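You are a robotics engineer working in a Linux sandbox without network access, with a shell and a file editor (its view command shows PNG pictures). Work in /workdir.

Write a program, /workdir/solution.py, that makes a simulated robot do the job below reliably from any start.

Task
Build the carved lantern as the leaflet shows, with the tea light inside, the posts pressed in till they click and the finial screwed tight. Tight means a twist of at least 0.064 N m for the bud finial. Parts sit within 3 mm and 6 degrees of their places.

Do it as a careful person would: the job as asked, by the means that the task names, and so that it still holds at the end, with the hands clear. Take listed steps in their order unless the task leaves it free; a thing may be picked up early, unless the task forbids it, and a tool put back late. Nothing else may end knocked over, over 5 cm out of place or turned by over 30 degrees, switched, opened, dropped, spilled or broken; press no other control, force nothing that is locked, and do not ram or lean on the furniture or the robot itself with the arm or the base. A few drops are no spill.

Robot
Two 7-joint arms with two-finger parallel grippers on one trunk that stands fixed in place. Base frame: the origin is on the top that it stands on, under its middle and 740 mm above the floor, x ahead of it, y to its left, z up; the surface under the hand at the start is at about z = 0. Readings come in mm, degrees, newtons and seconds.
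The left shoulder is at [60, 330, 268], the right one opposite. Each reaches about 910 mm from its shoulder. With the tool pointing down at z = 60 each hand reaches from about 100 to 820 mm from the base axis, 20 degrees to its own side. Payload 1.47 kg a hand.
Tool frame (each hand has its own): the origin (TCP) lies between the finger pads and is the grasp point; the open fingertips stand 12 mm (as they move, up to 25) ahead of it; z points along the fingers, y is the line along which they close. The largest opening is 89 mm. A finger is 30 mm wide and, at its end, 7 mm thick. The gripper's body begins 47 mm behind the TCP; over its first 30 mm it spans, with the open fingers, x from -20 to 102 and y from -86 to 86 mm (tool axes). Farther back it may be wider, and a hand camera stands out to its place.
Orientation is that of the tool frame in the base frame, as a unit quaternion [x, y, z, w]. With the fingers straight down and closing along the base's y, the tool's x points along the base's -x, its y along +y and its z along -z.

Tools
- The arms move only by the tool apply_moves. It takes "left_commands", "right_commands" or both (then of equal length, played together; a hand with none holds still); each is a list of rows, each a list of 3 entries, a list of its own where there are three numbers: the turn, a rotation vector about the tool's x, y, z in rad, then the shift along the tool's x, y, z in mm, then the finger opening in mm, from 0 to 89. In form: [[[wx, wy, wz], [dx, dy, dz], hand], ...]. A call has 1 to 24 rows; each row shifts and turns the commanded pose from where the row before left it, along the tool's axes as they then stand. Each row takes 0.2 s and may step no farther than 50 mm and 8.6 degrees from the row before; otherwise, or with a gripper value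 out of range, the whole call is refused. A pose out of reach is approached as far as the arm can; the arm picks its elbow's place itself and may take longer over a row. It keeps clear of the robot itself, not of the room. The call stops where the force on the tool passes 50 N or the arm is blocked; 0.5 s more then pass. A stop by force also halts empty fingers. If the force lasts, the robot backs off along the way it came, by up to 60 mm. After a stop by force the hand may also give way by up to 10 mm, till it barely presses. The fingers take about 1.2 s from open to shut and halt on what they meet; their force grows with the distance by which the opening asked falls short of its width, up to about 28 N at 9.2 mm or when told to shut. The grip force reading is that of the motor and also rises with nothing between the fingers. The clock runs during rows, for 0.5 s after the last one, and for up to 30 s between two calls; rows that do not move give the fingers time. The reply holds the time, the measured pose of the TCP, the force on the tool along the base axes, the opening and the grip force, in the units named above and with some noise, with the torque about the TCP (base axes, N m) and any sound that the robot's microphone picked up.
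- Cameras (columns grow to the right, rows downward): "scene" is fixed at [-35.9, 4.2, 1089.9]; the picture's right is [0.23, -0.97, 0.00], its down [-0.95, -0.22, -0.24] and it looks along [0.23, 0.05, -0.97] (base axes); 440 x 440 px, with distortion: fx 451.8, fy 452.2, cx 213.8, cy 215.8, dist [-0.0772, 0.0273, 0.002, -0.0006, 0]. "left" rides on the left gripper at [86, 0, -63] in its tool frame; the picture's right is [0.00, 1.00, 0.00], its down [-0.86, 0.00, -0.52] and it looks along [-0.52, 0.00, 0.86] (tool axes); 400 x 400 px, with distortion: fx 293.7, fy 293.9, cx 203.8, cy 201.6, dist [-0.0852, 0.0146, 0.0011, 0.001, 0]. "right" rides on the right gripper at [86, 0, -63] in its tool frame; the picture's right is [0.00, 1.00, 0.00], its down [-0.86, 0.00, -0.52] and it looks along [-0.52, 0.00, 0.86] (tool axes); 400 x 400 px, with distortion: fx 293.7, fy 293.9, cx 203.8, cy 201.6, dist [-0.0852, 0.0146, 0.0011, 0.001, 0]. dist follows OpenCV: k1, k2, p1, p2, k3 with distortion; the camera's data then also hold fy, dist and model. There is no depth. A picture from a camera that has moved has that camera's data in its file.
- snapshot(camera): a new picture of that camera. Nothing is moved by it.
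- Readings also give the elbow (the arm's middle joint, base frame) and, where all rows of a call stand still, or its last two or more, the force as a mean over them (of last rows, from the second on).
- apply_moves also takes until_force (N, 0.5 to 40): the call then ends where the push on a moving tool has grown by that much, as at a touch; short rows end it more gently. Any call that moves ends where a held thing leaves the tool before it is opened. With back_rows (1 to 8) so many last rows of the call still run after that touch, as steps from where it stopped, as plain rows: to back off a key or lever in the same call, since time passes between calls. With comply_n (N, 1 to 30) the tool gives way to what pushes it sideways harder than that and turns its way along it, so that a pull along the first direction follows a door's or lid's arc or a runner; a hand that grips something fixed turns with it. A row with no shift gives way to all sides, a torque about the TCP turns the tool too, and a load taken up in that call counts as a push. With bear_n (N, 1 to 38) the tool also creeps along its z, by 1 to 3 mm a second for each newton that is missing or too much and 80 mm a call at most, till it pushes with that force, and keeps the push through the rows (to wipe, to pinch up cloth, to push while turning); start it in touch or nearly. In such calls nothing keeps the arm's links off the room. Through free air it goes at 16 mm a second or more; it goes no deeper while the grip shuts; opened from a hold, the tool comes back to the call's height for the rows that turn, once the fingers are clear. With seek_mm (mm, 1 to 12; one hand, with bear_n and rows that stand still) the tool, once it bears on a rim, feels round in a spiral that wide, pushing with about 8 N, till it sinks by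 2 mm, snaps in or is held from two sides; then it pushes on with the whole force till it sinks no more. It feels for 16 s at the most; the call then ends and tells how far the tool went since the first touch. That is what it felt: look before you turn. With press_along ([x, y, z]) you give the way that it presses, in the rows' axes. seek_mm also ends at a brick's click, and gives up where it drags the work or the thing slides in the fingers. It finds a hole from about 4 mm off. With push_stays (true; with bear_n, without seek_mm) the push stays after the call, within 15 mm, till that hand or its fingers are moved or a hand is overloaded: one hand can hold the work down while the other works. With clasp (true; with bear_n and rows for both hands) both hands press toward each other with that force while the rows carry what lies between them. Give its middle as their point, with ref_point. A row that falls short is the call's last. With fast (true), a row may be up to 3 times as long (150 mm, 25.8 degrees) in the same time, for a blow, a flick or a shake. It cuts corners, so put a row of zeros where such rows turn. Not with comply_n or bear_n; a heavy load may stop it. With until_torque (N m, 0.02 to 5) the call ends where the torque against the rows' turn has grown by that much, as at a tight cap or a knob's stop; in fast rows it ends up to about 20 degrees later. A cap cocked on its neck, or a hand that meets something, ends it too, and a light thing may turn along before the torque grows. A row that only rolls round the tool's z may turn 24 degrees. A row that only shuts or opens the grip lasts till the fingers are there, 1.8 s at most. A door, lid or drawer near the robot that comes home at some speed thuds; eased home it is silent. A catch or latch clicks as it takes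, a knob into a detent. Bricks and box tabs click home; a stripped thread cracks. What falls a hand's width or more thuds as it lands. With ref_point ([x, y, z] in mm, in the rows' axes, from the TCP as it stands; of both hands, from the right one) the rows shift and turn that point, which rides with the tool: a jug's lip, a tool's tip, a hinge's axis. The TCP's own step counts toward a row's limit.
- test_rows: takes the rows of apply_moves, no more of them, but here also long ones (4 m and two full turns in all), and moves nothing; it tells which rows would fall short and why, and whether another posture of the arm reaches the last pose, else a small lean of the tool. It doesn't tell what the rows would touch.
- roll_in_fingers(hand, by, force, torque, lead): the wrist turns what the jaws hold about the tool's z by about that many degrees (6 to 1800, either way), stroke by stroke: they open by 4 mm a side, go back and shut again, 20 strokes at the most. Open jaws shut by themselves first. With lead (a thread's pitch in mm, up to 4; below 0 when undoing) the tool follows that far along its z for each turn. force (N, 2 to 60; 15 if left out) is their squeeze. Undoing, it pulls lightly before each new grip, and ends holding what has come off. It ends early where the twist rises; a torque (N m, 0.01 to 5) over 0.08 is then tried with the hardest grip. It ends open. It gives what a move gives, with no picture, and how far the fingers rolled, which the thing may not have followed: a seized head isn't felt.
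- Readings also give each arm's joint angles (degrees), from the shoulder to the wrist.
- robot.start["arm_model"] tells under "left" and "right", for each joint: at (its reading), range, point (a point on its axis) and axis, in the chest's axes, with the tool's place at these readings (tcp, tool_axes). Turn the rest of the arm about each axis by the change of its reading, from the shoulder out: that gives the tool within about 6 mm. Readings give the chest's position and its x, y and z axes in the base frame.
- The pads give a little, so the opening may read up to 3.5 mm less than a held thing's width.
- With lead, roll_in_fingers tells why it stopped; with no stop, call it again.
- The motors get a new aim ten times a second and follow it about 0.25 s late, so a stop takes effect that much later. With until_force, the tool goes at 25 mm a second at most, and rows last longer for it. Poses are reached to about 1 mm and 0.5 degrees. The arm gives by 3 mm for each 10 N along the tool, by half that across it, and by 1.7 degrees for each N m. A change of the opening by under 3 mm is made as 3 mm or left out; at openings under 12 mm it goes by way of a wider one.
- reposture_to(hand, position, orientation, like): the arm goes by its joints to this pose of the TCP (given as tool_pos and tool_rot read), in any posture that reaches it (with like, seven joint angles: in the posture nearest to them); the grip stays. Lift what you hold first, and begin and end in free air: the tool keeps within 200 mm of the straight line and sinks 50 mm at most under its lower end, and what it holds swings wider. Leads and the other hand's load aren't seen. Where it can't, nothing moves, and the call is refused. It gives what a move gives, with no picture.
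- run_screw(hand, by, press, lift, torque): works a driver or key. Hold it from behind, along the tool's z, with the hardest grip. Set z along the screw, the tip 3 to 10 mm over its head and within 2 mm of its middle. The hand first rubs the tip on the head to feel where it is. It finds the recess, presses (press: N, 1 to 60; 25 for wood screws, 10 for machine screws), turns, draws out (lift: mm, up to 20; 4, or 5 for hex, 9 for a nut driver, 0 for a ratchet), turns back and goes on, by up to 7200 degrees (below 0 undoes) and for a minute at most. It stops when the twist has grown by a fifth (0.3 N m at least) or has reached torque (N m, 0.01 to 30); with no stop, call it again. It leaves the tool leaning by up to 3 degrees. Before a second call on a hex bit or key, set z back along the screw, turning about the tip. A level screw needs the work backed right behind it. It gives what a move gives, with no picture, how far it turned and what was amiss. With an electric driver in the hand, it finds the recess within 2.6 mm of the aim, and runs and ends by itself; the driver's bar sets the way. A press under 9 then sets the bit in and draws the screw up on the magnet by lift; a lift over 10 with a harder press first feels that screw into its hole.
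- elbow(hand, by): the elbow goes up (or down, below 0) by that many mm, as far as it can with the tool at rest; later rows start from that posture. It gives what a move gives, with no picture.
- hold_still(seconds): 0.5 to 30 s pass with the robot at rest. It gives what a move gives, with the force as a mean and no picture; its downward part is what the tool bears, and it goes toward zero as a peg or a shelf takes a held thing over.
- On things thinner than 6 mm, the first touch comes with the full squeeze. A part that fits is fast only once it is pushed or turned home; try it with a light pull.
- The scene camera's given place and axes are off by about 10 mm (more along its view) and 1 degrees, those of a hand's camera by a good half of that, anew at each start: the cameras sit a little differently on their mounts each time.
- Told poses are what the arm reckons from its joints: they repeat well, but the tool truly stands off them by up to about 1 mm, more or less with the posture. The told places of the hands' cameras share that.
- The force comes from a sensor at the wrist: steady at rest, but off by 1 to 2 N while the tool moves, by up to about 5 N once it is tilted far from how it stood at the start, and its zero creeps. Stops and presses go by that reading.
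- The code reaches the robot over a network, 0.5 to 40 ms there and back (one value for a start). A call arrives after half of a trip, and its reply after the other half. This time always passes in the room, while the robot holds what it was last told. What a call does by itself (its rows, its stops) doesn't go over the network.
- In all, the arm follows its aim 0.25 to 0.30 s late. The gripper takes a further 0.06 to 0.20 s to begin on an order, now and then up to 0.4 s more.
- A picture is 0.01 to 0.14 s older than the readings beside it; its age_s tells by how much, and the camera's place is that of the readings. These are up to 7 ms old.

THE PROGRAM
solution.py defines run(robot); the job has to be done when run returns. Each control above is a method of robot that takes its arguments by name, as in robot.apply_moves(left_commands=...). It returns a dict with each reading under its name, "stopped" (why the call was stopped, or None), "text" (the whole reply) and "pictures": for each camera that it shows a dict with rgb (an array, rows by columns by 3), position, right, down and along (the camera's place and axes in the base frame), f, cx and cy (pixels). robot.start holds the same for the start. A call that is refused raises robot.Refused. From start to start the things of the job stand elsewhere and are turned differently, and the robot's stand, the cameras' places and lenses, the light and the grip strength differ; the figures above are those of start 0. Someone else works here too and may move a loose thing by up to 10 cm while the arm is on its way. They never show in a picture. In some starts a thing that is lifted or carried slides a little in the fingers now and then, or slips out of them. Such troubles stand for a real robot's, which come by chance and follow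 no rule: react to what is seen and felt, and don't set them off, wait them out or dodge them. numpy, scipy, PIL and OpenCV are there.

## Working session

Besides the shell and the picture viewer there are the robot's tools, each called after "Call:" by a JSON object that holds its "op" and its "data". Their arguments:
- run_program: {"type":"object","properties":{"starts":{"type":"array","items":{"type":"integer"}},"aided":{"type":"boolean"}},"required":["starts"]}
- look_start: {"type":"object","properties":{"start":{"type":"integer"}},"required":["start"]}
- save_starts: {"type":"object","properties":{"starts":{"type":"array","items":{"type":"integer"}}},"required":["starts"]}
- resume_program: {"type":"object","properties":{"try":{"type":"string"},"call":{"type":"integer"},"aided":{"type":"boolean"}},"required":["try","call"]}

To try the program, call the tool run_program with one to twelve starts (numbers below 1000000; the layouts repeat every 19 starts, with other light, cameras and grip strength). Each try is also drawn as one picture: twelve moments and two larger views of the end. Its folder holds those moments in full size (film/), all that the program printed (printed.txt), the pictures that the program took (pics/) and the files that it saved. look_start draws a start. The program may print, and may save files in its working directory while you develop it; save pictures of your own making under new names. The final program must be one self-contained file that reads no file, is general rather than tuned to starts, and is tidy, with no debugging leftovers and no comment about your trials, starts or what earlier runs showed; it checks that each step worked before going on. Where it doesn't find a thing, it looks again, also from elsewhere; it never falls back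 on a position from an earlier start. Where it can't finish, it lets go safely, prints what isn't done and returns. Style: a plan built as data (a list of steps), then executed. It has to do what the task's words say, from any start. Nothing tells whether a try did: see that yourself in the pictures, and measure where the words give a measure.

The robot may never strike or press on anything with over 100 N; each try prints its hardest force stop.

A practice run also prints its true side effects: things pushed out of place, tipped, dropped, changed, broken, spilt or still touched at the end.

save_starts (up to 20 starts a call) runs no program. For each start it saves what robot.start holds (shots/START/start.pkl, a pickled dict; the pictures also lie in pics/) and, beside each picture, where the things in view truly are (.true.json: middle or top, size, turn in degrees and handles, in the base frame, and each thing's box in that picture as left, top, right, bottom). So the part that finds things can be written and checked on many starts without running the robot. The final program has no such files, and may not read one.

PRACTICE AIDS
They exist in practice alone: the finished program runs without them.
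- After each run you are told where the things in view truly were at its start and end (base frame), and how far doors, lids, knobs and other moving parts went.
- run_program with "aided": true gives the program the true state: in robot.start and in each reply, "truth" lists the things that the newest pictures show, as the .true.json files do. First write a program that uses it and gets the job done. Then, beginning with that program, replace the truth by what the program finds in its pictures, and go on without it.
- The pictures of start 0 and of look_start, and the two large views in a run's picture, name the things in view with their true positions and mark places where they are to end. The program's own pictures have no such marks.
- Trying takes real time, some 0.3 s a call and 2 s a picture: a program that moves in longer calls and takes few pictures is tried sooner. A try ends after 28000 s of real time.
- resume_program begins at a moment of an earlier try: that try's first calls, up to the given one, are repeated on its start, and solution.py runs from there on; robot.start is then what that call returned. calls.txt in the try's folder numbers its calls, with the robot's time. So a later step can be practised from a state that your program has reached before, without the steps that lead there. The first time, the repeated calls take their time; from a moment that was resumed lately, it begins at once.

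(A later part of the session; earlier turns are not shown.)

```bash
cd /workdir; cat src/d_hand.py src/e_find.py
```

```text
# ---------------------------------------------------------------- the hands

def twist_and_swing(tool):
    """A tool's orientation as its yaw and the rotation vector by which it then leans."""
    upright = tool @ DOWN
    _, _, z, w = Rotation.from_matrix(upright[:3, :3]).as_quat()
    yaw = wrap(math.degrees(2 * math.atan2(z, w)))
    return yaw, coords(at(yaw=-yaw) @ upright)[3:]


def tool_at(position, yaw, pitch=0.0, roll=0.0):
    """A tool pointing down; at yaw 0 its camera is on the -x side, and a pitch above 0 lifts the camera."""
    return placed(at(yaw=yaw) @ pose(turn=(roll, pitch, 0)) @ DOWN, position)


SHOULDER_HEIGHT = 268.0
UPPER_ARM, FOREARM = 293 + 52.5j, 342.5 - 77.5j     # length along the link's axis, and offset across it
FOLDED, STRETCH = 148.0, 635.0      # how near to the shoulder and how far from it the wrist's centre may be
HIGH = 330.0                        # a tool at this height passes over everything
PARKED = 130.0                      # the bearing at which an idle arm is out of the other's way
FRONT = 590.0                       # on its way, the arm stays behind this x unless its goal lies beyond

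# span: from the shoulder to the wrist's centre; elbow: its height; wrist, forearm: the poses of those links.
Posture = namedtuple("Posture", "joints span elbow wrist forearm")


def easy(posture):
    """Whether the posture keeps well within the joints' ranges."""
    roll, bend, turn = posture.joints[4:]
    return FOLDED < posture.span < STRETCH and abs(roll) < min(100, 45 + 2 * bend) and bend < 160 and abs(turn) < 152


class Hand:
    """One arm with its gripper and camera."""

    def __init__(self, robot, readings, side):
        self.robot, self.readings, self.side = robot, readings, side
        self.sign = 1 if side == "left" else -1
        self.shoulder = np.array([60.0, 330.0 * self.sign])
        self.home = at(*self.shoulder, 0, PARKED * self.sign) @ tool_at((540, 0, HIGH), 180)
        self.mount = MOUNT
        self.opening = 89.0
        self.aim = self.tool
        self.heard = ""
        self.load = None                # the thing that it holds
        self.hold = None                # the grip by which it took that thing
        self.held = None                # that thing's pose in the tool frame

    def read(self, name):
        return np.array(self.readings[f"{self.side}_{name}"], float)

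    @property
    def tool(self):
        return pose(self.read("tool_pos"), Rotation.from_quat(self.read("tool_rot")).as_rotvec(degrees=True))

    @property
    def width(self):
        return float(self.read("gripper_width"))

    @property
    def empty(self):
        return self.width < 2.5

    @property
    def hang(self):
        """About how far the load hangs below the tool."""
        return 0.0 if self.load is None else norm(self.held[:3, 3])

    def call(self, control, **arguments):
        reply = getattr(self.robot, control)(**arguments)
        self.readings.update(reply)
        self.heard += " ".join(line for line in reply["text"].splitlines() if line.startswith("heard"))
        return reply

    def look(self):
        return View(self.robot.snapshot(camera=self.side)["pictures"][self.side], self)

    def posture(self, tool):
        """The plain posture that gives the tool this pose: elbow up, and the wrist bent forward.

        The wrist's centre lies on a circle round the tool's axis, where the wrist's hinge is square to the forearm.
        Points of the arm's upright plane are complex numbers: height, and distance outward.
        """
        axis, up = tool[:3, 2], np.array([0.0, 0.0, 1.0])
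        aside = circle(1, 0, 120) @ tool[:3, :3].T
        centre = tool[:3, 3] - WRIST_BACK * axis + WRIST_ASIDE * aside
        offset = centre - (*self.shoulder, SHOULDER_HEIGHT)
        outward, line = unit(offset * (1, 1, 0)), offset[:, 2] + 1j * norm(offset[:, :2], axis=1)
        upper, lower, span = abs(UPPER_ARM), abs(FOREARM), abs(line)
        cosine = np.clip((upper ** 2 + span ** 2 - lower ** 2) / (2 * upper * span), -1, 1)
        elbow = upper * line / span * np.exp(-1j * np.arccos(cosine))
        lean, slope = np.angle(elbow / UPPER_ARM), np.angle((line - elbow) / FOREARM)
        forearm = outward * np.sin(slope)[:, None] + up * np.cos(slope)[:, None]
        level, hinge = np.cross(up, outward), np.cross(axis, aside)
        roll = np.arctan2((np.cross(level, hinge) * forearm).sum(1), (level * hinge).sum(1))
        skew = (forearm * hinge).sum(1)
        bend = np.arctan2((np.cross(forearm, axis) * hinge).sum(1), forearm @ axis)
        joints = np.degrees([np.arctan2(outward[:, 1], outward[:, 0]), lean, 0 * lean, (slope - lean) % math.tau,
                             roll, bend, np.linspace(math.pi, -math.pi, len(aside), endpoint=False)]).T
        joints[:, ::2] *= -self.sign
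        k = np.argmin(np.abs(roll) + 10 * (bend < -0.4) + 100 * (skew * np.roll(skew, 1) > 0))
        return Posture(joints[k], span[k], SHOULDER_HEIGHT + elbow[k].real,
                       along(centre[k], hinge[k], axis), along(centre[k], level[k], forearm[k]))

    def can_hold(self, goal):
        """Whether the arm comes down easily to this pose of the tool."""
        return self.elbow_room(goal) > 0 and easy(self.posture(goal)) and all(
            easy(self.posture(self.raised(goal, height))) for height in (goal[2, 3] + 70, HIGH))

    def elbow_room(self, tool):
        """How far the hand stays from the other arm's shoulder while that arm is parked."""
        other = at(*self.shoulder * (1, -1), 0, -PARKED * self.sign)
        points = carry(inv(other) @ tool, hand_points(50))[:, :2]
        return norm((np.abs(points) - (60, 122)).clip(min=0), axis=1).min()

    def poised(self, swing=180.0):
        """Whether the arm stands in about its plain posture, with the first joint within that angle of it."""
        plain = self.posture(self.aim)
        off = np.abs(self.read("joint angles") - plain.joints)
        return off[0] < swing and off[2] < 75 and off[4] < 45 and off[6] < 45 and self.read("elbow")[2] > plain.elbow - 60

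    def drawn_in(self, tool):
        """The pose, brought nearer to the shoulder as far as is needed to reach it."""
        for _ in range(20):
            excess = self.posture(tool).span - STRETCH
            if excess < 0:
                break
            tool = pose((*((excess + 1) * unit(self.shoulder - tool[:2, 3])), 0)) @ tool
        return tool

    def raised(self, tool, height):
        return self.drawn_in(placed(tool, (*tool[:2, 3], max(height, tool[2, 3]))))

    def arm(self, tool):
        """Points on the wrist and the forearm."""
        posture = self.posture(tool)
        return np.vstack([carry(posture.wrist, WRIST), carry(posture.forearm, SLEEVE)])

    def outline(self, tool):
        """Points on the hand and its load."""
        if self.load is None:
            return carry(tool, hand_points(round(self.opening)))
        return carry(tool, np.vstack([hand_points(round(self.width)), carry(self.held, self.load.shape.edges[::3, :3])]))

    def front(self, tool):
        """How far ahead of the robot the hand and the wrist reach."""
        return max(self.outline(tool)[:, 0].max(), self.arm(tool)[:, 0].max())

    def polar(self, tool):
        """Distance and bearing from the shoulder, and the wrist's turn from 'camera outward'."""
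        offset = tool[:2, 3] - self.shoulder
        bearing = math.degrees(math.atan2(offset[1], offset[0]))
        return norm(offset), bearing, wrap(twist_and_swing(tool)[0] - bearing + 180)

    def rows(self, poses):
        moves = [coords(inv(a) @ b) for a, b in zip([self.aim] + poses, poses)]
        return [[np.radians(m[3:]).tolist(), m[:3].tolist(), float(self.opening)] for m in moves]

    def play(self, poses, **options):
        """Run through the poses. Returns why the arm stopped, or None."""
        for first in range(0, len(poses), 24):
            part, start = poses[first:first + 24], self.aim
            stopped = self.call("apply_moves", **{self.side + "_commands": self.rows(part)}, **options)["stopped"]
            self.aim = part[-1]
            if stopped:
                way = unit(self.aim[:3, 3] - start[:3, 3])
                halt = placed(self.aim, start[:3, 3] + way * (way @ (self.tool[:3, 3] - start[:3, 3])))
                off = coords(inv(halt) @ self.tool)
                self.aim = halt if norm(off[:3]) < 3 and norm(off[3:]) < 2 else self.tool
            if self.load and (self.empty or "left the tool" in (stopped or "")):
                raise Slipped(self.load)
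            if stopped:
                return stopped
        return None

    def arrive(self, stopped):
        """Check that the tool got to where it was sent, giving it a moment more if it lags."""
        for last in (False, True):
            off = coords(inv(self.aim) @ self.tool)
            if not stopped and norm(off[:3]) < 4 and norm(off[3:]) < 3:
                self.aim = self.aim @ pose(0.35 * off[:3], 0.35 * off[3:])
                return
            if not (stopped or last):
                self.call("hold_still", seconds=0.5)
        self.aim = self.tool
        if stopped:
            raise Blocked(f"the {self.side} arm has met something")
        raise Short(f"the {self.side} hand does not get to where it is needed")

    def move(self, poses):
        """Run through the poses in free air. Where that fails, back off along them."""
        way = [self.aim] + poses
        try:
            self.arrive(self.play(poses))
        except (Short, Blocked):
            nearest = np.argmin([norm(coords(inv(tool) @ self.aim) * (1, 1, 1, 5, 5, 5)) for tool in way])
            self.play(self.straight(way[max(nearest - 2, 0)]))
            raise

    def straight(self, goal, step=40.0, start=None):
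        start = self.aim if start is None else start
        turn = coords(inv(start) @ goal)[3:]
        shift = goal[:3, 3] - start[:3, 3]
        count = max(1, math.ceil(norm(shift) / step), math.ceil(norm(turn) / 8))
        return [placed(start @ pose(turn=turn * k / count), start[:3, 3] + shift * k / count)
                for k in range(1, count + 1)]

    def arc(self, goal, start=None):
        """Poses on a way round the shoulder that keeps the wrist off the ends of its range."""
        start = self.aim if start is None else start
        ends = np.array([np.r_[self.polar(t), t[2, 3], twist_and_swing(t)[1]] for t in (start, goal)])
        wrist = self.sign * self.read("joint angles")[6]
        limit = max(FRONT, self.front(start), self.front(goal))
        if abs(ends[0, 2]) > 140 and abs(wrist) > 100:
            ends[0, 2] = wrist + wrap(ends[0, 2] - wrist)
        for count in itertools.count(1):
            poses = []
            for radius, bearing, twist, z, *swing in np.linspace(*ends, count + 1):
                spot = at(*self.shoulder, z, bearing) @ at(radius)
                tool = self.drawn_in(spot @ at(yaw=twist - 180) @ pose(turn=swing) @ DOWN)
                poses.append(at(min(limit - self.front(tool), 0)) @ tool)
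            moves = np.array([coords(inv(a) @ b) for a, b in zip(poses, poses[1:])])
            if norm(moves[:, :3], axis=1).max() < 42 and norm(moves[:, 3:], axis=1).max() < 8.3:
                return poses[1:]

    def across(self, goal, height):
        """Poses that go up to the height, and across to the place over the goal."""
        up = self.raised(self.aim, height)
        return self.straight(up) + self.arc(self.raised(goal, height), up)

    def sweep(self, goal, height):
        """Go up to the height and across to the place over the goal, keeping the elbow up. Returns whether it got there."""
        poses = self.across(goal, height)
        with contextlib.suppress(Short):
            for first in range(0, len(poses), 8):
                self.move(poses[first:first + 8])
                for _ in range(3):
                    if self.read("elbow")[2] < self.posture(self.aim).elbow - 25:
                        self.call("elbow", hand=self.side, by=300)
            return True
        return False

    def unwind(self, goal):
        """Go by the joints, high above the table, to the plain posture over the goal. Returns whether it got there."""
        height = HIGH + self.hang
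        over = self.raised(goal, height)
        with contextlib.suppress(Short, self.robot.Refused):
            self.line(self.raised(self.aim, height))
            reply = self.call("reposture_to", hand=self.side, position=over[:3, 3].tolist(),
                              orientation=Rotation.from_matrix(over[:3, :3]).as_quat().tolist(),
                              like=self.posture(over).joints.tolist())
            self.aim = over
            self.arrive(reply["stopped"])
            return True
        print("unwind refused")  # dev
        return False

    def go(self, goal, height):
        """Go up to the height, across and down to the goal, unwinding the arm on the way if it needs that."""
        if not (self.sweep(goal, height) and self.poised() or self.unwind(goal)):
            aside = at(*self.shoulder, 0, 60 * self.sign) @ tool_at((450, 0, HIGH), 180)
            self.sweep(aside, max(height, HIGH + self.hang))
            self.unwind(aside)
            self.sweep(goal, max(height, HIGH + self.hang))
        over = self.raised(goal, height)
        self.move(self.straight(over) + self.straight(goal, start=over))

    def visit(self, goal, height):
        """Go to the goal if the arm can. Returns whether it is there."""
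        with contextlib.suppress(Short):
            if self.can_hold(goal):
                far = norm(goal[:3, 3] - self.aim[:3, 3]) > 280
                self.go(goal, max(height, HIGH * far) + self.hang)
                return True
        return False

    def line(self, goal, step=40.0):
        self.move(self.straight(goal, step))

    def lifted(self, by):
        return at(z=by) @ self.aim

    def grip(self, width):
        self.opening = width
        self.play([self.aim])

    def ease(self, goal, force, step=5.0):
        """Go slowly to the goal, or until the push has grown by the force. Returns whether it touched."""
        return self.play(self.straight(goal, step), until_force=force) is not None

    def lower(self, by, force, step=2.0):
        return self.ease(self.lifted(-by), force, step)

    def bear(self, force, **options):
        """Creep downward until the tool pushes with that force."""
        self.play([self.aim] * 4, bear_n=force, press_along=(-self.aim[2, :3]).tolist(), **options)
        self.aim = self.tool if options else self.lifted(self.tool[2, 3] - self.aim[2, 3])

    def twist(self):
        """The torque on the resting tool about the vertical."""
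        self.call("hold_still", seconds=1.0)
        return self.read("ft_torque")[2]

    def facing(self, target, yaw, pitch, distance, aside=(0.0, 0.0)):
        """The tool's pose from which the camera sees the target at that distance."""
        tool = tool_at((0, 0, 0), yaw, pitch)
        return placed(tool, np.asarray(target, float) - carry(tool @ self.mount, (*aside, distance)))

    def outward(self, position):
        """The yaw at which the camera is on the side away from the shoulder."""
        return self.polar(pose(position))[1] + 180



# ---------------------------------------------------------------- finding things on the table

# Colours as log(red / green), log(blue / green) and log(green), each less that of the table.
REDWOOD, DARK_WOOD, PALE_WOOD = (0.55, -0.07, 0.0), (0.34, 0.07, -0.35), (0.29, -0.12, 0.3)
BRASS, GILT, WAX = (0.36, -0.92, 0.1), (0.37, -0.6, 0.4), (0.12, 0.12, 0.85)
MAT = (0.37, 0.35, 0.55)
COLOUR_SPREAD = (0.1, 0.16, 0.45)
TABLE_CHROMA = (-0.05, -0.23)

LEAFLET_SECTION = ((0, 0), (134, 268), (200, 268), (200, 0))      # x from its foot, and z
CLUTTER_HEIGHT = 28.0

CELL = 3.0
CELLS = np.stack(np.meshgrid(np.arange(30, 720, CELL), steps(690, CELL), indexing="ij"), axis=-1)


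class Thing:
    """Something on the table. pose is None while its place is unknown."""

    def __init__(self, name, shape, colour=None, symmetry=90, rests=(np.eye(4),), rack=None):
        self.name, self.shape, self.colour = name, shape, colour
        self.symmetry = symmetry        # the turn about its axis after which it looks the same; 0 if round
        self.rests = rests              # the ways in which it can lie on the table, the usual one first
        self.rack = rack                # the rack that is made for it
        self.racked = False             # whether it stands in that rack
        self.pose = None
        self.seat = None                # its pose on the base, once it is part of the lantern

    def alike(self, frame):
        """The poses in which it looks the same as in this one."""
        return [frame @ at(yaw=yaw) for yaw in range(0, 360, self.symmetry or 15)]

    def period(self, rest):
        """The turn on the table after which it looks the same in that rest."""
        return self.symmetry if abs(rest[2, 2]) > 0.999 else 360


def overhead(view, z):
    """The colours that the view shows at level z over the table's cells, and which cells it shows."""
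    points = np.dstack([CELLS, np.full(CELLS.shape[:2], z)])
    pixels = view.project(points).astype(np.float32)
    seen = view.inside(pixels)
    seen[seen] = ~view.hidden(points[seen], view.fingers, 2)
    red, green, blue = np.log(cv2.remap(cv2.blur(view.rgb, (2, 2)), pixels, None, cv2.INTER_LINEAR) + 6).T
    colours = np.stack([red - green, blue - green, green]).T
    table = np.r_[TABLE_CHROMA, 0]
    for radius in (0.17, 0.12, 0.08, 0.08):
        bare = seen & (norm(colours[..., :2] - table[:2], axis=2) < radius)
        table = np.median(colours[bare], axis=0) if bare.any() else table
    return colours - table, seen


def stencil(shape):
    """A filter that responds to a patch with the shape's outline."""
    outline = shape.edges[:, 1::-1] / CELL
    half = int(np.abs(outline).max()) + 6
    inner = np.zeros((2 * half + 1,) * 2, np.uint8)
    cv2.fillConvexPoly(inner, cv2.convexHull(np.rint(16 * (outline + half)).astype(np.int32)), 1, shift=4)
    ring = cv2.dilate(inner, np.ones((9, 9))) - cv2.dilate(inner, np.ones((3, 3)))
    return (inner / inner.sum() - 0.7 * ring / ring.sum()).astype(np.float32)


def patches(view, thing, rest, allowed):
    """Poses at which a patch has the thing's colour and outline, each with its likeness."""
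    shape = moved(thing.shape, rest)
    colours, seen = overhead(view, min(22.0, 0.8 * shape.edges[:, 2].max()))
    likeness = seen * np.exp(-0.5 * (((colours - thing.colour) / COLOUR_SPREAD) ** 2).sum(axis=2))
    if likeness.max() < 0.5:
        return
    period = thing.period(rest)
    yaws = np.arange(0, max(1, min(period, 180)), 10)
    responses = np.stack([cv2.filter2D(likeness, -1, stencil(moved(shape, at(yaw=yaw)))) for yaw in yaws])
    best = responses.max(axis=0) * allowed
    for _ in range(3):
        cell = np.unravel_index(best.argmax(), best.shape)
        if best[cell] < 0.17:
            return
        for yaw in np.arange(yaws[responses[:, cell[0], cell[1]].argmax()], max(period, 1), 180):
            yield at(*CELLS[cell], 0, yaw), best[cell]
        best = best * (norm(CELLS - CELLS[cell], axis=2) > 45)


def settle(views, shape, spot, others, reach, turn):
    """Fit a shape that stands level near the spot; it may be off by reach and by turn."""
    grid = (steps(reach, max(1.5, reach / 7)),) * 2 + (0, 0, 0, steps(turn, max(2, turn / 5)))
    spot = search(views, shape, spot, grid, others)
    return refine(views, shape, spot, (4, 4, 0, 0, 0, 4 if turn else 0), others)


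def find(views, thing, rests, others, allowed=True):
    """The pose at which the views agree best that the thing lies in one of these rests, or None."""
    poses, scores = [], []
    for view, rest in itertools.product(views, rests):
        shape = moved(thing.shape, rest)
        turn = 1000 / norm(shape.edges[:, :2], axis=1).max() if thing.period(rest) else 0
        for spot, likeness in patches(view, thing, rest, allowed):
            fit = settle([view], shape, spot, others, 12, turn)
            shown = view.inside(view.project(carry(fit.pose, shape.edges[:, :3]))).mean()
            poses.append(fit.pose @ rest)
            scores.append(fit.score * shown * min(1.0, 0.4 + likeness) * (fit.count > 15))
    if max(scores, default=0) < 0.5:
        return None
    poses, scores = np.array(poses), np.array(scores)
    alike = (norm(poses[:, None, :3, 3] - poses[:, :3, 3], axis=2) < 25) & (poses[:, :3, 2] @ poses[:, :3, 2].T > 0.9)
    votes = (alike @ scores ** 4 + scores ** 4) * (scores >= 0.5)
    print("find", thing.name, coords(poses[votes.argmax()]), scores[votes.argmax()].round(2), votes.max().round(2), (votes * ~alike[votes.argmax()]).max().round(2))  # dev
    return poses[votes.argmax()]


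def share(views, test):
    """For each of the table's cells, the share of the views that show it in a colour which passes the test."""
    looks = [overhead(view, 0) for view in views]
    return sum(seen & test(colours) for colours, seen in looks) / np.maximum(sum(seen for _, seen in looks), 1)


def tinted(chroma, darkest, brightest):
    return lambda c: (norm(c[..., :2] - chroma, axis=2) < 0.2) & (darkest < c[..., 2]) & (c[..., 2] < brightest)


def scenery(views, known):
    """Bodies for the wall, tents for the leaflets and low blocks for other clutter; and some bare spots."""
    bare = cv2.morphologyEx(np.uint8(share(views, tinted((0, 0), -9, 0.6)) > 0), cv2.MORPH_CLOSE, np.ones((3, 3)))
    roomy = CELL * cv2.distanceTransform(bare, cv2.DIST_L2, 3) > 50
    roomy &= (np.abs(CELLS[..., 0] - 340) < 190) & (np.abs(CELLS[..., 1]) < 520)
    paper = share(views, tinted(WAX[:2], 0.35, 9))
    unknown = (bare == 0) & (share(views, tinted(MAT[:2], -9, 9)) == 0) & (np.abs(CELLS[..., 0] - 370) < 260)
    for planes, z in itertools.product(known, (10, 30)):
        unknown &= (CELLS @ planes[:, :2].T + z * planes[:, 2] + planes[:, 3]).max(axis=2) > 12
    count, labels = cv2.connectedComponents(cv2.morphologyEx(np.uint8(unknown), cv2.MORPH_OPEN, np.ones((3, 3))))
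    wall = CELLS[bare.mean(axis=1) > 0.2, :, 0].max(initial=FRONT)
    bodies = block((wall, 2000), (-2000, 2000), (0, 2000)).solids
    for blob in (labels == label for label in range(1, count)):
        if paper[blob].mean() > 0.4 and blob.sum() > 150:
            cells = CELLS[blob | (cv2.dilate(np.uint8(blob), np.ones((5, 13))) > 0) & (paper > 0.9)]
            (foot, right), (_, left) = cells.min(axis=0) - 2, cells.max(axis=0) + 2
            bodies += solid([(foot + x, y, z) for x, z in LEAFLET_SECTION for y in (right, left)]).solids
        elif blob.sum() > 14:
            cells = CELLS[cv2.dilate(np.uint8(blob), np.ones((5, 5))) > 0]
            bodies += solid([np.c_[cells, np.full(len(cells), z)] for z in (0, CLUTTER_HEIGHT)]).solids
    return bodies, list(CELLS[::10, ::10][roomy[::10, ::10]])
```

```bash
cd /workdir; cat src/f_calib.py src/g_bench.py
```

```text
# ---------------------------------------------------------------- camera calibration

# Wrist turn, pitch, distance and the base's place off the picture's middle.
CALIBRATION_VIEWS = ((-110, 31, 250, (70, -45)), (-110, 0, 250, (-60, -30)), (-40, -8, 270, (0, 20)),
                     (-40, 31, 250, (-75, -50)), (40, 31, 250, (0, 50)), (40, 5, 250, (70, -50)),
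                     (110, -8, 270, (0, -40)), (110, 31, 250, (-70, -45)))


def solve_mount(sightings, base):
    """The camera's pose on the tool and the base's pose that agree best with all sightings.

    A sighting holds the tool's pose, the base's pose in the camera's frame and that fit's information.
    """
    top = at(z=BASE_TOP)
    arm_error = np.diag(np.array([0.3, 0.3, 0.3, 0.08, 0.08, 0.08]) ** 2)
    whiten = [inv(np.linalg.cholesky(inv(information + 1e-3 * np.eye(6)) + arm_error))
              for _, _, information in sightings]

    def poses(values):
        return MOUNT @ pose(values[:3], values[3:6]), base @ at(values[6], values[7], 0, values[8])

    def misfit(values):
        mount, where = poses(values)
        gaps = [w @ coords(inv(tool @ mount @ seen @ top) @ where @ top)
                for w, (tool, seen, _) in zip(whiten, sightings)]
        return np.r_[np.concatenate(gaps), values / np.array([6, 6, 6, 0.7, 0.7, 0.7, 30, 30, 10])]

    result = least_squares(misfit, np.zeros(9), loss="soft_l1", f_scale=2.0)
    return (*poses(result.x), np.abs(result.fun[:-9]).max())


def sight_base(view, base, others, reach):
    grid = (steps(reach, 1.5), steps(reach, 1.5), steps(reach / 2, 8), 0, 0, steps(reach / 4, 2))
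    rough = search([view], BASE, base, grid, others)
    rough = refine([view], BASE, rough, (5, 5, 10, 1, 1, 3), others, (0, 0, BASE_TOP))
    fit = refine([view], joined(MORTISES, block((-65, 65), (-65, 65), (0, BASE_TOP))), rough.pose,
                 (5, 5, 10, 3, 3, 3), others, (0, 0, BASE_TOP))
    if rough.score > 0.55 and fit.score > 0.7 and fit.count > 60:
        return view.tool, inv(view.camera) @ fit.pose, fit.information
    return None


def calibrate(hand, base, others):
    """Find the camera's true place on the hand from views of the bare base. Returns the base's pose."""
    sightings, worst, hand.mount = [], 0.0, MOUNT
    views = CALIBRATION_VIEWS[::1 if hand.polar(hand.aim)[2] < 0 else -1]
    for twist, pitch, distance, aside in views:
        middle = carry(base, (0, 0, BASE_TOP))
        tool = hand.facing(middle, hand.outward(middle) + twist, pitch, distance, aside)
        while tool[2, 3] < 180:
            distance += 10
            tool = hand.facing(middle, hand.outward(middle) + twist, pitch, distance, aside)
        if not hand.visit(tool, 180):
            continue
        sighting = sight_base(hand.look(), base, others, 8 if len(sightings) > 2 else 20)
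        if sighting:
            sightings.append(sighting)
            hand.mount, base, worst = solve_mount(sightings, base)
        print("calib", hand.side, bool(sighting), coords(inv(MOUNT) @ hand.mount), coords(base), worst)  # dev
    if len(sightings) < 5 or worst > 6:
        raise Failed(f"the {hand.side} camera could not be calibrated")
    return base



# ---------------------------------------------------------------- the table with all that is on it

SURVEY_SPOTS = ((200, 10, 50), (400, 90, 0), (400, 360, 0), (260, 520, 0))      # x, y and wrist turn, left hand
OTHER_SPOTS = ((300, 0, -40), (480, 220, 40), (230, 210, -40), (480, 480, -40), (130, 560, 0))
SURVEY_HEIGHT = 470.0

POLE = joined(turned((55, 0), (55, 40), count=12), block((-50, 55), (-35, 35), (0, 85)),
              turned((26, 0), (26, 1200), count=12))
COLUMNS = [moved(turned((58, 0), (58, 330), count=12), at(60, y)) for y in (330, -330)]
UNSEEN = [block((-500, 1000), (660 * side, 1500 * side), (0, 270)) for side in (1, -1)]
FIXTURES = joined(POLE, *COLUMNS, *UNSEEN).solids


def lying(middle, height):
    """The pose of a part on its side, with the middle of its axis at that height over the origin."""
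    return pose((middle, 0, height), (0, -90, 0))


def racked(rack, part, z):
    return joined(rack, *[moved(part, at(slot, 0, z)) for slot in RACK_SLOTS])


class Bench:
    """The hands, the things of the job and what is known of their places."""

    def __init__(self, robot):
        readings = dict(robot.start)
        self.hands = [Hand(robot, readings, side) for side in ("left", "right")]
        self.busy = min(self.hands, key=lambda hand: hand.sign * hand.aim[1, 3])
        self.base = Thing("base", joined(BASE, opening(circle(24.5, BASE_TOP, 36))), REDWOOD)
        self.base.seat = np.eye(4)
        self.cup = Thing("cup", CUP, BRASS, 0)
        self.light = Thing("tea light", LIGHT, WAX, 0)
        self.frame = Thing("top frame", FRAME, REDWOOD)
        self.roof = Thing("roof", ROOF, DARK_WOOD)
        self.finial = Thing("finial", FINIAL, GILT, 0, (lying(22.5, 14.5), np.eye(4)))
        self.post_rack = Thing("post rack", racked(POST_RACK, POST, POST_FOOT), PALE_WOOD, 180)
        self.panel_rack = Thing("panel rack", racked(PANEL_RACK, PANEL, PANEL_FOOT), PALE_WOOD, 180)
        self.posts = [Thing("post", POST, REDWOOD, 90, (lying(POST_LENGTH / 2, 11),), self.post_rack) for _ in RACK_SLOTS]
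        self.panels = [Thing("panel", PANEL, PALE_WOOD, 180, (lying(PANEL_HEIGHT / 2, 3),), self.panel_rack)
                       for _ in RACK_SLOTS]
        self.slots = {}                 # for each rack, the poses of the parts in it
        self.racks = self.post_rack, self.panel_rack
        self.lantern = [self.base]      # the parts that are put together, in their order
        self.things = [self.base, self.frame, self.roof, self.panel_rack, self.post_rack, self.cup, self.light,
                       self.finial, *self.posts, *self.panels]
        self.scenery = []               # bodies for whatever else is on the table
        self.spots = []                 # places where something can be set down
        self.tried = defaultdict(list)  # for each hand, the poses that it has tried in the present step

    def solids(self, *but):
        """The bodies of all things whose places are known, but those named."""
        return [body for thing in self.things if thing.pose is not None and thing not in but
                for body in moved(thing.shape, thing.pose).solids]

    def park(self, hand):
        if norm(hand.aim[:3, 3] - hand.home[:3, 3]) > 10:
            hand.go(hand.home, HIGH)
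            if not hand.poised(12):
                hand.unwind(hand.home)

    def use(self, hand):
        """Make room for this hand."""
        self.park(self.hands[hand is self.hands[0]])
        self.busy = hand

    def look_down(self, hand, spot, twist=0.0):
        """A picture straight down on a spot of the table, in a list that is empty if the hand can't get there."""
        tool = hand.facing((*spot, 0), hand.outward((*spot, 0)) + twist * hand.sign, 31, SURVEY_HEIGHT)
        self.use(hand)
        return [hand.look()] if hand.visit(tool, HIGH) else []

    def overview(self, spots):
        """Pictures of the whole table, by each hand on its own side."""
        views = []
        for hand in sorted(self.hands, key=lambda h: h is not self.busy):
            for x, y, twist in spots[::-1 if hand.sign * hand.aim[1, 3] > 400 else 1]:
                views += self.look_down(hand, (x, y * hand.sign), twist)
        return views

    def lookouts(self, spot=None):
        """Sets of pictures in which to look for something: first above the spot, then all over the table."""
        if spot is not None:
            hand = min(self.hands, key=lambda h: abs(norm(h.shoulder - spot) - 330) + 1000 * bool(h.load))
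            yield self.look_down(hand, spot, -50) + self.look_down(hand, spot, 50)
        for spots in SURVEY_SPOTS, OTHER_SPOTS:
            yield self.overview(spots)

    def locate(self, thing, spot=None):
        """Find a loose thing anew, beginning at the spot."""
        thing.pose = None
        for views in self.lookouts(spot):
            thing.pose = find(views, thing, thing.rests, self.solids())
            if thing.pose is not None:
                return
        raise Failed(f"the {thing.name} is nowhere to be seen")

    def locate_lantern(self):
        """Find the lantern anew, near where it stood."""
        parts = self.lantern
        shape = joined(*[moved(part.shape, part.seat) for part in parts])
        for views in self.lookouts(self.base.pose[:2, 3]):
            views = sorted(views, key=lambda view: norm(view.eye - self.base.pose[:3, 3]))[:2]
            others = self.solids(*parts)
            spot = search(views[:1], shape, self.base.pose, (steps(114, 3), steps(114, 3), 0, 0, 0, steps(45, 3)), others)
            fit = settle(views, shape, spot, others, 4, 4)
            print("lantern", coords(fit.pose), fit.score, fit.count)  # dev
            if fit.score > 0.5:
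                for part in parts:
                    part.pose = fit.pose @ part.seat
                return
        raise Failed("the lantern is nowhere to be seen")

    def find_all(self, things, views, lookouts):
        """Find the things in the views, adding more views for as long as one of them is missing."""
        for more in itertools.chain([[]], lookouts):
            views += more
            for thing in things:
                thing.pose = find(views, thing, thing.rests[:1], self.solids(thing))
            missing = [thing.name for thing in things if thing.pose is None]
            if not missing:
                return
        raise Failed(f"the {missing[0]} is nowhere to be seen")

    def survey(self):
        """Find the base, calibrate both cameras on it, and find everything else."""
        views, lookouts = [], self.lookouts()
        for thing in self.things:
            thing.pose = None
        self.find_all([self.base], views, lookouts)
        for rack in self.racks:
            rack.pose = find(views, rack, rack.rests, ())
        for hand in sorted(self.hands, key=lambda h: h is not self.busy):
            self.use(hand)
            self.base.pose = calibrate(hand, self.base.pose, self.solids(self.base))
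        self.find_all([self.frame, self.roof, *self.racks, self.cup, self.light, self.finial], views, lookouts)
        for rack, shape, parts, z in ((self.post_rack, POST_RACK, self.posts, POST_FOOT),
                                      (self.panel_rack, PANEL_RACK, self.panels, PANEL_FOOT)):
            rack.pose = settle(views, rack.shape, rack.pose, self.solids(rack), 3, 2).pose
            rack.shape, self.slots[rack] = shape, [at(slot, 0, z) for slot in RACK_SLOTS]
            for part, slot in zip(parts, self.slots[rack]):
                part.pose, part.racked = rack.pose @ slot, True
        self.scenery, self.spots = scenery(views, self.solids() + FIXTURES)
```

```bash
cd /workdir; cat src/h_job.py
```

```text
# ---------------------------------------------------------------- handling the parts

# pose: the tool in the thing's frame; opening: of the fingers before they shut; width: of what they then hold;
# back: how far behind the grip the hand pauses for a look; rough: whether the thing may turn as the fingers shut.
Grip = namedtuple("Grip", "pose opening width back rough", defaults=[False])

# How a part goes into a seat. entry: how far above its seat it can first meet a rim; inside: the height under
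# which it is past that rim; forces: with which it is lowered home, one after the other; standoff: how far the hand
# stands back to look past the part.
Entry = namedtuple("Entry", "entry inside forces standoff")

# grips: by which a part is put into one of the seats on its support; spare: further grips, for turning it over.
Fitting = namedtuple("Fitting", "grips spare seats entry")

# A hand takes the thing from the pose start by the grip, and puts it at the pose goal.
Carry = namedtuple("Carry", "hand thing grip start goal final")

# Sideways offsets with which a part is offered to its place, one for each attempt.
OFFERS = ((0, 0), (0, 0), (0.8, 0), (0, 0.8), (-0.8, 0), (0, -0.8), (1.5, 1.5), (-1.5, -1.5), (1.5, -1.5), (-1.5, 1.5))
SLIDE_ROOM = 42.0       # kept free under a held part between two looks, as it may slide down in the fingers
SEATED = 2.2            # a part stands no higher than this above its seat
RACKING = Entry(18, 10, (4,), 0)
DETOUR = 6.0            # the cost of setting a part down on its way


class Handling(Bench):
    """Reaching for things, taking them and putting them somewhere."""

    # ------------------------------------------------------------ room and reach

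    def room(self, points, solids, limit=25.0):
        """The least distance, up to the limit, from the points to the solids, the robot's stand and the scenery."""
        least, low, high = limit, points.min(axis=0), points.max(axis=0)
        for planes in solids + FIXTURES + self.scenery:
            gaps = np.minimum(planes[:, :3] * low, planes[:, :3] * high).sum(axis=1) + planes[:, 3]
            if gaps.max() < least:
                side = planes[gaps.argmax()]
                near = points[points @ side[:3] + side[3] < least]
                least = (planes[:, :3] @ near.T + planes[:, 3:]).max(axis=0).min(initial=least)
        return least

    def strain(self, hand, tool, opening):
        """How awkward it is for the arm to come down to this pose of the tool; infinite where it can't."""
        if tool[2, 2] > -0.45 or (hand_points(round(opening)) @ tool[2, :3]).min() + tool[2, 3] < 0.8:
            return math.inf
        if not hand.can_hold(tool):
            return math.inf
        posture = hand.posture(tool)
        tried = sum(norm(coords(inv(tool) @ other) / (10, 10, 10, 25, 25, 25)) < 1 for other in self.tried[hand.side])
        return ((posture.joints[6] / 120) ** 4 + (posture.joints[4] / 60) ** 2 + (posture.span / 450) ** 4
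                + (FOLDED / posture.span) ** 4 + (max(25 - hand.elbow_room(tool), 0) / 8) ** 2
                + lean_of(tool @ DOWN) / 8 + 3 * tried)

    def squeeze(self, hand, tool, opening, solids):
        """How tight it is for the hand to come down to this pose; infinite where it would touch something."""
        points, arm = carry(tool, hand_points(round(opening))), hand.arm(tool)
        arm_room = min(self.room(arm, solids, 40.0), arm[:, 2].min())
        if arm_room < 8:
            return math.inf
        shifts = (0, 0, 0), (0, 0, 30), (0, 0, 90), -55 * tool[:3, 2]
        room = self.room(np.vstack([points + shift for shift in shifts]), solids, 20.0)
        return ((20 - room) / 8) ** 2 + ((40 - arm_room) / 12) ** 2 if room > 3 else math.inf

    def approach(self, hand, thing, place, grip, opening, solids):
        """The least cost of holding the thing at that place by that grip, and the thing's pose for it."""
        least, best = math.inf, None
        options = [(self.strain(hand, frame @ grip.pose, opening), frame) for frame in thing.alike(place)]
        for cost, frame in sorted(options, key=lambda option: option[0]):
            if cost < least:
                cost += self.squeeze(hand, frame @ grip.pose, opening, solids)
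            if cost < least:
                least, best = cost, frame
        return least, best

    # ------------------------------------------------------------ planning a carry

    def stops(self, thing, rests):
        """Poses at which the thing can be set down: in its rack, or in these rests on open spots of the table."""
        solids, chosen = self.solids(thing), []

        def merit(spot):
            room = self.room(np.array([(*spot, z) for z in (5.0, 60.0, 120.0)]), solids, 110.0)
            return room + min(norm(spot - self.base.pose[:2, 3]) - 240, 0) - 0.1 * norm(spot - (350, 0))

        for spot in sorted(self.spots, key=merit, reverse=True):
            if len(chosen) < 10 and all(norm(spot - other) > 100 for other in chosen):
                chosen.append(spot)
        places = [at(*spot, 0, yaw) @ rest for spot in chosen for rest in rests
                  for yaw in range(0, max(thing.period(rest), 1), 30)]
        places = [place for place in places if self.room(carry(place, thing.shape.edges[:, :3]), solids) > 20]
        return places + self.vacant([thing.rack.pose @ slot for slot in self.slots.get(thing.rack, ())])

    def vacant(self, places):
        taken = np.array([thing.pose[:3, 3] for thing in self.things if thing.pose is not None])
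        return [place for place in places if norm(taken - place[:3, 3], axis=1).min() > 3]

    def crowding(self, thing, place):
        """How much the thing, put there, would be in the way of picking up the others."""
        return sum((110 / max(30.0, norm(other.pose[:2, 3] - place[:2, 3]))) ** 4 for other in self.things
                   if other is not thing and other.pose is not None and other not in self.racks and not other.racked)

    def plan(self, things, fitting, goals, rough=False):
        """The first carry of the easiest way to bring one of the things, all of a kind, to one of the goals.

        Where no single carry does that, the thing is set down on the way, up to three times.
        Rough grips are the last resort.
        """
        ways = [(hand, grip) for hand in self.hands for grip in fitting.grips + fitting.spare if rough or not grip.rough]
        load = self.busy.load

        def table(thing, places, final=False):
            solids = self.solids(thing)
            cells = [self.approach(hand, thing, place, grip, grip.width + 16 if final else grip.opening, solids)
                     if not final or any(grip is other for other in fitting.grips) else (math.inf, None)
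                     for place in places for hand, grip in ways]
            return np.reshape([cost for cost, _ in cells], (-1, len(ways))), [frame for _, frame in cells]

        def stack(*tables):
            return np.vstack([costs for costs, _ in tables]), [frame for _, frames in tables for frame in frames]

        if load:
            things = [load]
            held = [0 if hand is self.busy and grip is hand.hold else math.inf for hand, grip in ways]
            picks, starts = np.array([held]), [None] * len(ways)
        else:
            picks, starts = stack(*[table(thing, [thing.pose]) for thing in things])
        picks = picks + [0.5 * (hand is not self.busy) for hand, _ in ways]
        thing = things[picks.min(axis=1).argmin()]
        ends, frames = table(thing, goals, True)
        upright = [rest for rest in thing.rests if rest[2, 2] > 0.999]
        for rests, rounds in (upright, 1), (thing.rests, 3):
            if (picks.min(axis=0) + ends.min(axis=0)).min() == math.inf and picks.min() < math.inf:
                places = self.stops(thing, rests)
                costs, poses = table(thing, places)
                extra = DETOUR + np.array([self.crowding(thing, place) for place in places])
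                for _ in range(rounds):
                    onward = extra + (costs + ends.min(axis=0)).min(axis=1)
                    ends, frames = stack((ends, frames), (costs + onward[:, None], poses))
        totals = picks.min(axis=0) + ends.min(axis=0)
        if totals.min() == math.inf:
            if not rough and any(grip.rough for grip in fitting.spare):
                return self.plan(things, fitting, goals, True)
            raise NoWay(f"there is no way to carry the {thing.name}")
        way = totals.argmin()
        pick, end = picks[:, way].argmin(), ends[:, way].argmin()
        hand, grip = ways[way]
        print("plan", thing.name, hand.side, totals.min().round(2), load or hand.posture(starts[pick * len(ways) + way] @ grip.pose).joints.round(), hand.posture(frames[end * len(ways) + way] @ grip.pose).joints.round())  # dev
        return Carry(hand, things[pick], grip, starts[pick * len(ways) + way], frames[end * len(ways) + way],
                     end < len(goals))

    def travel(self, hand, goal):
        """Take the hand to the goal, over everything that is on the table."""
        solids = self.solids()
        tallest = max(carry(t.pose, t.shape.edges[:, :3])[:, 2].max() for t in self.things if t.pose is not None)
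        hang = max(tool[2, 3] - points(tool)[:, 2].min() for tool in (hand.aim, goal) for points in (hand.outline, hand.arm))
        for height in tallest + hang + (SLIDE_ROOM if hand.load else 25) + np.array([0, 45, 105]):
            poses = [tool for tool in hand.across(goal, height) if tool[2, 3] > height - 1]
            if all(self.room(points(tool), solids) > 10 for tool in poses for points in (hand.outline, hand.arm)):
                break
        hand.go(goal, height)

    # ------------------------------------------------------------ looking

    def cover(self, hand, view, *but):
        """The solids that may hide something in the view."""
        load = moved(hand.load.shape, view.tool @ hand.held).solids if hand.load else []
        return self.solids(*but) + load

    def sight(self, hand, view, things, reach):
        """Fit things that stand together to the view and correct their poses. Returns how far off they were."""
        lead = things[0]
        spot = at(*carry(lead.pose, lead.shape.edges[:, :3]).mean(axis=0)[:2])
        shape = joined(*[moved(thing.shape, inv(spot) @ thing.pose) for thing in things])
        turns = lead.symmetry or lean_of(lead.pose) > 30
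        grid = (steps(reach, 1.5), steps(reach, 1.5), 0, 0, 0, steps(reach, 1.5) if turns else 0)
        print("sight", lead.name, end="")  # dev
        fit = follow([view], shape, spot, (0.8, 0.8, 0.3, 0, 0, 0.5 * bool(turns)), grid,
                     self.cover(hand, view, *things))
        if fit.score < 0.33 or fit.count < 15:
            raise Moved(lead)
        for thing in things:
            thing.pose = fit.pose @ inv(spot) @ thing.pose
        return norm(fit.pose[:2, 3] - spot[:2, 3]) + 0.3 * abs(yaw_of(fit.pose))

    def sight_load(self, hand, view):
        """Fit the held thing to the view: it may have slid and tipped between the fingers. Returns how far it slid."""
        shape, tips = moved(hand.load.shape, hand.held), bool(hand.load.symmetry)
        slack = np.array([0.5, 0.3, 0.4, 0.2 * tips, 0.3 * tips, 0.3 * tips])
        grid = (steps(5, 1), 0, steps(8, 1), 0, steps(18, 1.5) if tips else 0, 0)
        overlap = fingertip(hand.width) - shape.edges[:, 2].min()
        print("load", end="")  # dev
        best = follow([view], shape, view.tool, slack, grid)
        for slide in np.arange(13, min(overlap, SLIDE_ROOM + 10), 13):
            fit = refine([view], shape, search([view], shape, view.tool @ at(z=slide), grid), 3.0 * (slack > 0))
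            print("   slide", slide, coords(inv(view.tool) @ fit.pose), round(fit.score, 2), fit.count)  # dev
            best = fit if fit.score > best.score + 0.1 else best
        change = inv(view.tool) @ best.pose
        hand.held = change @ hand.held
        return norm(change[:3, 3])

    def rise(self, hand, thing):
        """How far above its pose the thing shows; infinite if it doesn't show there."""
        view = hand.look()
        print("rise", thing.name, end="")  # dev
        fit = follow([view], thing.shape, thing.pose, (0.6, 0.6, 1, 0, 0, 0.5 * bool(thing.symmetry)),
                     (0, 0, np.arange(-2.0, 25), 0, 0, 0), self.cover(hand, view, thing))
        return fit.pose[2, 3] - thing.pose[2, 3] if fit.score > 0.33 else math.inf

    # ------------------------------------------------------------ taking and placing

    def take(self, hand, thing, grip):
        """Pick the thing up."""
        hand.opening, reach = grip.opening, 1.5 if thing.racked else 6
        self.tried[hand.side].append(thing.pose @ grip.pose)
        self.travel(hand, thing.pose @ grip.pose @ at(z=-grip.back))
        if self.sight(hand, hand.look(), [thing], reach) > 6:
            raise Moved(thing)
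        goal = thing.pose @ grip.pose
        hand.line(goal @ at(z=8 - grip.back))
        try:
            if hand.ease(goal, 5, 8) or self.sight(hand, hand.look(), [thing], reach) > 3:
                raise Moved(thing)
            hand.grip(0)
            if abs(hand.width - grip.width) > 4 + 2 * grip.rough:
                hand.grip(grip.opening)
                raise Moved(thing)
        except Moved:
            hand.line(goal @ at(z=-grip.back))
            raise
        before = inv(hand.tool) @ thing.pose
        if not thing.racked:
            self.spots.append(carry(thing.pose, thing.shape.edges[:, :3]).mean(axis=0)[:2])
        hand.load, hand.hold, hand.held = thing, grip, at(y=-(before @ grip.pose)[1, 3]) @ before
        thing.pose, thing.racked = None, False
        hand.heard = ""
        hand.line(hand.lifted(25), 8)

    def offer(self, hand, support, seat, way):
        """Lower the held part into its seat on the support, the first of some things that stand together.

        Returns the height above the seat at which it stopped.
        """
        def tool_for(height, offset=(0, 0), standoff=0.0):
            return support[0].pose @ seat @ at(*offset, height) @ inv(hand.held) @ at(-standoff)

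        def height():
            print("  at", coords(inv(support[0].pose @ seat) @ hand.tool @ hand.held))  # dev
            return (inv(support[0].pose @ seat) @ hand.tool @ hand.held)[2, 3]

        def look(reach):
            view = hand.look()
            self.sight_load(hand, view)
            self.sight(hand, view, support, reach)

        clear = way.entry + (25 if way.standoff else SLIDE_ROOM)
        self.tried[hand.side].append(tool_for(0))
        self.travel(hand, tool_for(clear, standoff=way.standoff))
        look(9)
        for number, offset in enumerate(OFFERS):
            if not way.standoff:
                hand.ease(tool_for(way.entry + 7), 4)
                look(3)
            elif number:
                hand.line(tool_for(clear), 12)
                hand.line(tool_for(clear, standoff=way.standoff), 25)
                look(3)
            hand.line(tool_for(clear if way.standoff else way.entry + 7, offset), 12)
            print("offer", offset)  # dev
            if not hand.ease(tool_for(way.entry + 2, offset), 4):
                if not hand.ease(tool_for(way.inside - 3, offset), 3, 1.0):
                    break
            if self.sight_load(hand, hand.look()) < 2:
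                if height() > way.inside:
                    hand.bear(5)
                if height() > way.inside:
                    hand.bear(5, seek_mm=2)
            if height() < way.inside:
                break
            hand.line(hand.lifted(6))
        else:
            raise Failed(f"the {hand.load.name} does not go into its place")
        for force in way.forces:
            hand.lower(max(height(), 0) + 4, force, 3.0)
            if height() < SEATED:
                break
        return height()

    def let_go(self, hand, opening):
        hand.load.pose, hand.load = hand.tool @ hand.held, None
        hand.grip(opening)

    def set_down(self, hand, goal):
        """Set the held thing down, in its rack or on the table."""
        thing, rack = hand.load, hand.load.rack
        racking = bool(rack) and lean_of(goal) < 45
        if racking:
            self.offer(hand, [rack], inv(rack.pose) @ goal, RACKING)
        else:
            self.tried[hand.side].append(goal @ inv(hand.held))
            self.travel(hand, at(z=SLIDE_ROOM) @ goal @ inv(hand.held))
            self.sight_load(hand, hand.look())
            if not hand.ease(at(z=4) @ goal @ inv(hand.held), 4):
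                hand.lower(9, 2, 1.0)
            self.sight_load(hand, hand.look())
        print("set down", coords(inv(goal) @ hand.tool @ hand.held))  # dev
        if (hand.tool @ hand.held)[2, 3] > goal[2, 3] + 5:
            hand.line(hand.lifted(SLIDE_ROOM), 15)
            raise Failed(f"something is in the way of setting the {thing.name} down")
        self.let_go(hand, hand.hold.opening)
        thing.pose = goal if racking else placed(goal, (*thing.pose[:2, 3], goal[2, 3]))
        thing.racked = racking
        hand.line(hand.aim @ at(z=-hand.hold.back), 10)
        if hand.hold.rough:
            self.locate(thing, thing.pose[:2, 3])

    def fetch(self, parts, fitting, goals, ready_only=False):
        """Take one of the parts in a grip that fits one of the goals. Returns that last carry, still to be done."""
        for _ in range(5):
            for part in parts:
                if part.pose is None and part is not self.busy.load:
                    self.locate(part)
            move = self.plan(parts, fitting, goals)
            if move.final and ready_only:
                return move
            self.use(move.hand)
            if move.hand.load is None:
                move.thing.pose = move.start
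                self.take(move.hand, move.thing, move.grip)
            if move.final:
                return move
            self.set_down(move.hand, move.goal)
        raise NoWay(f"the {parts[0].name} does not come to lie well")
```

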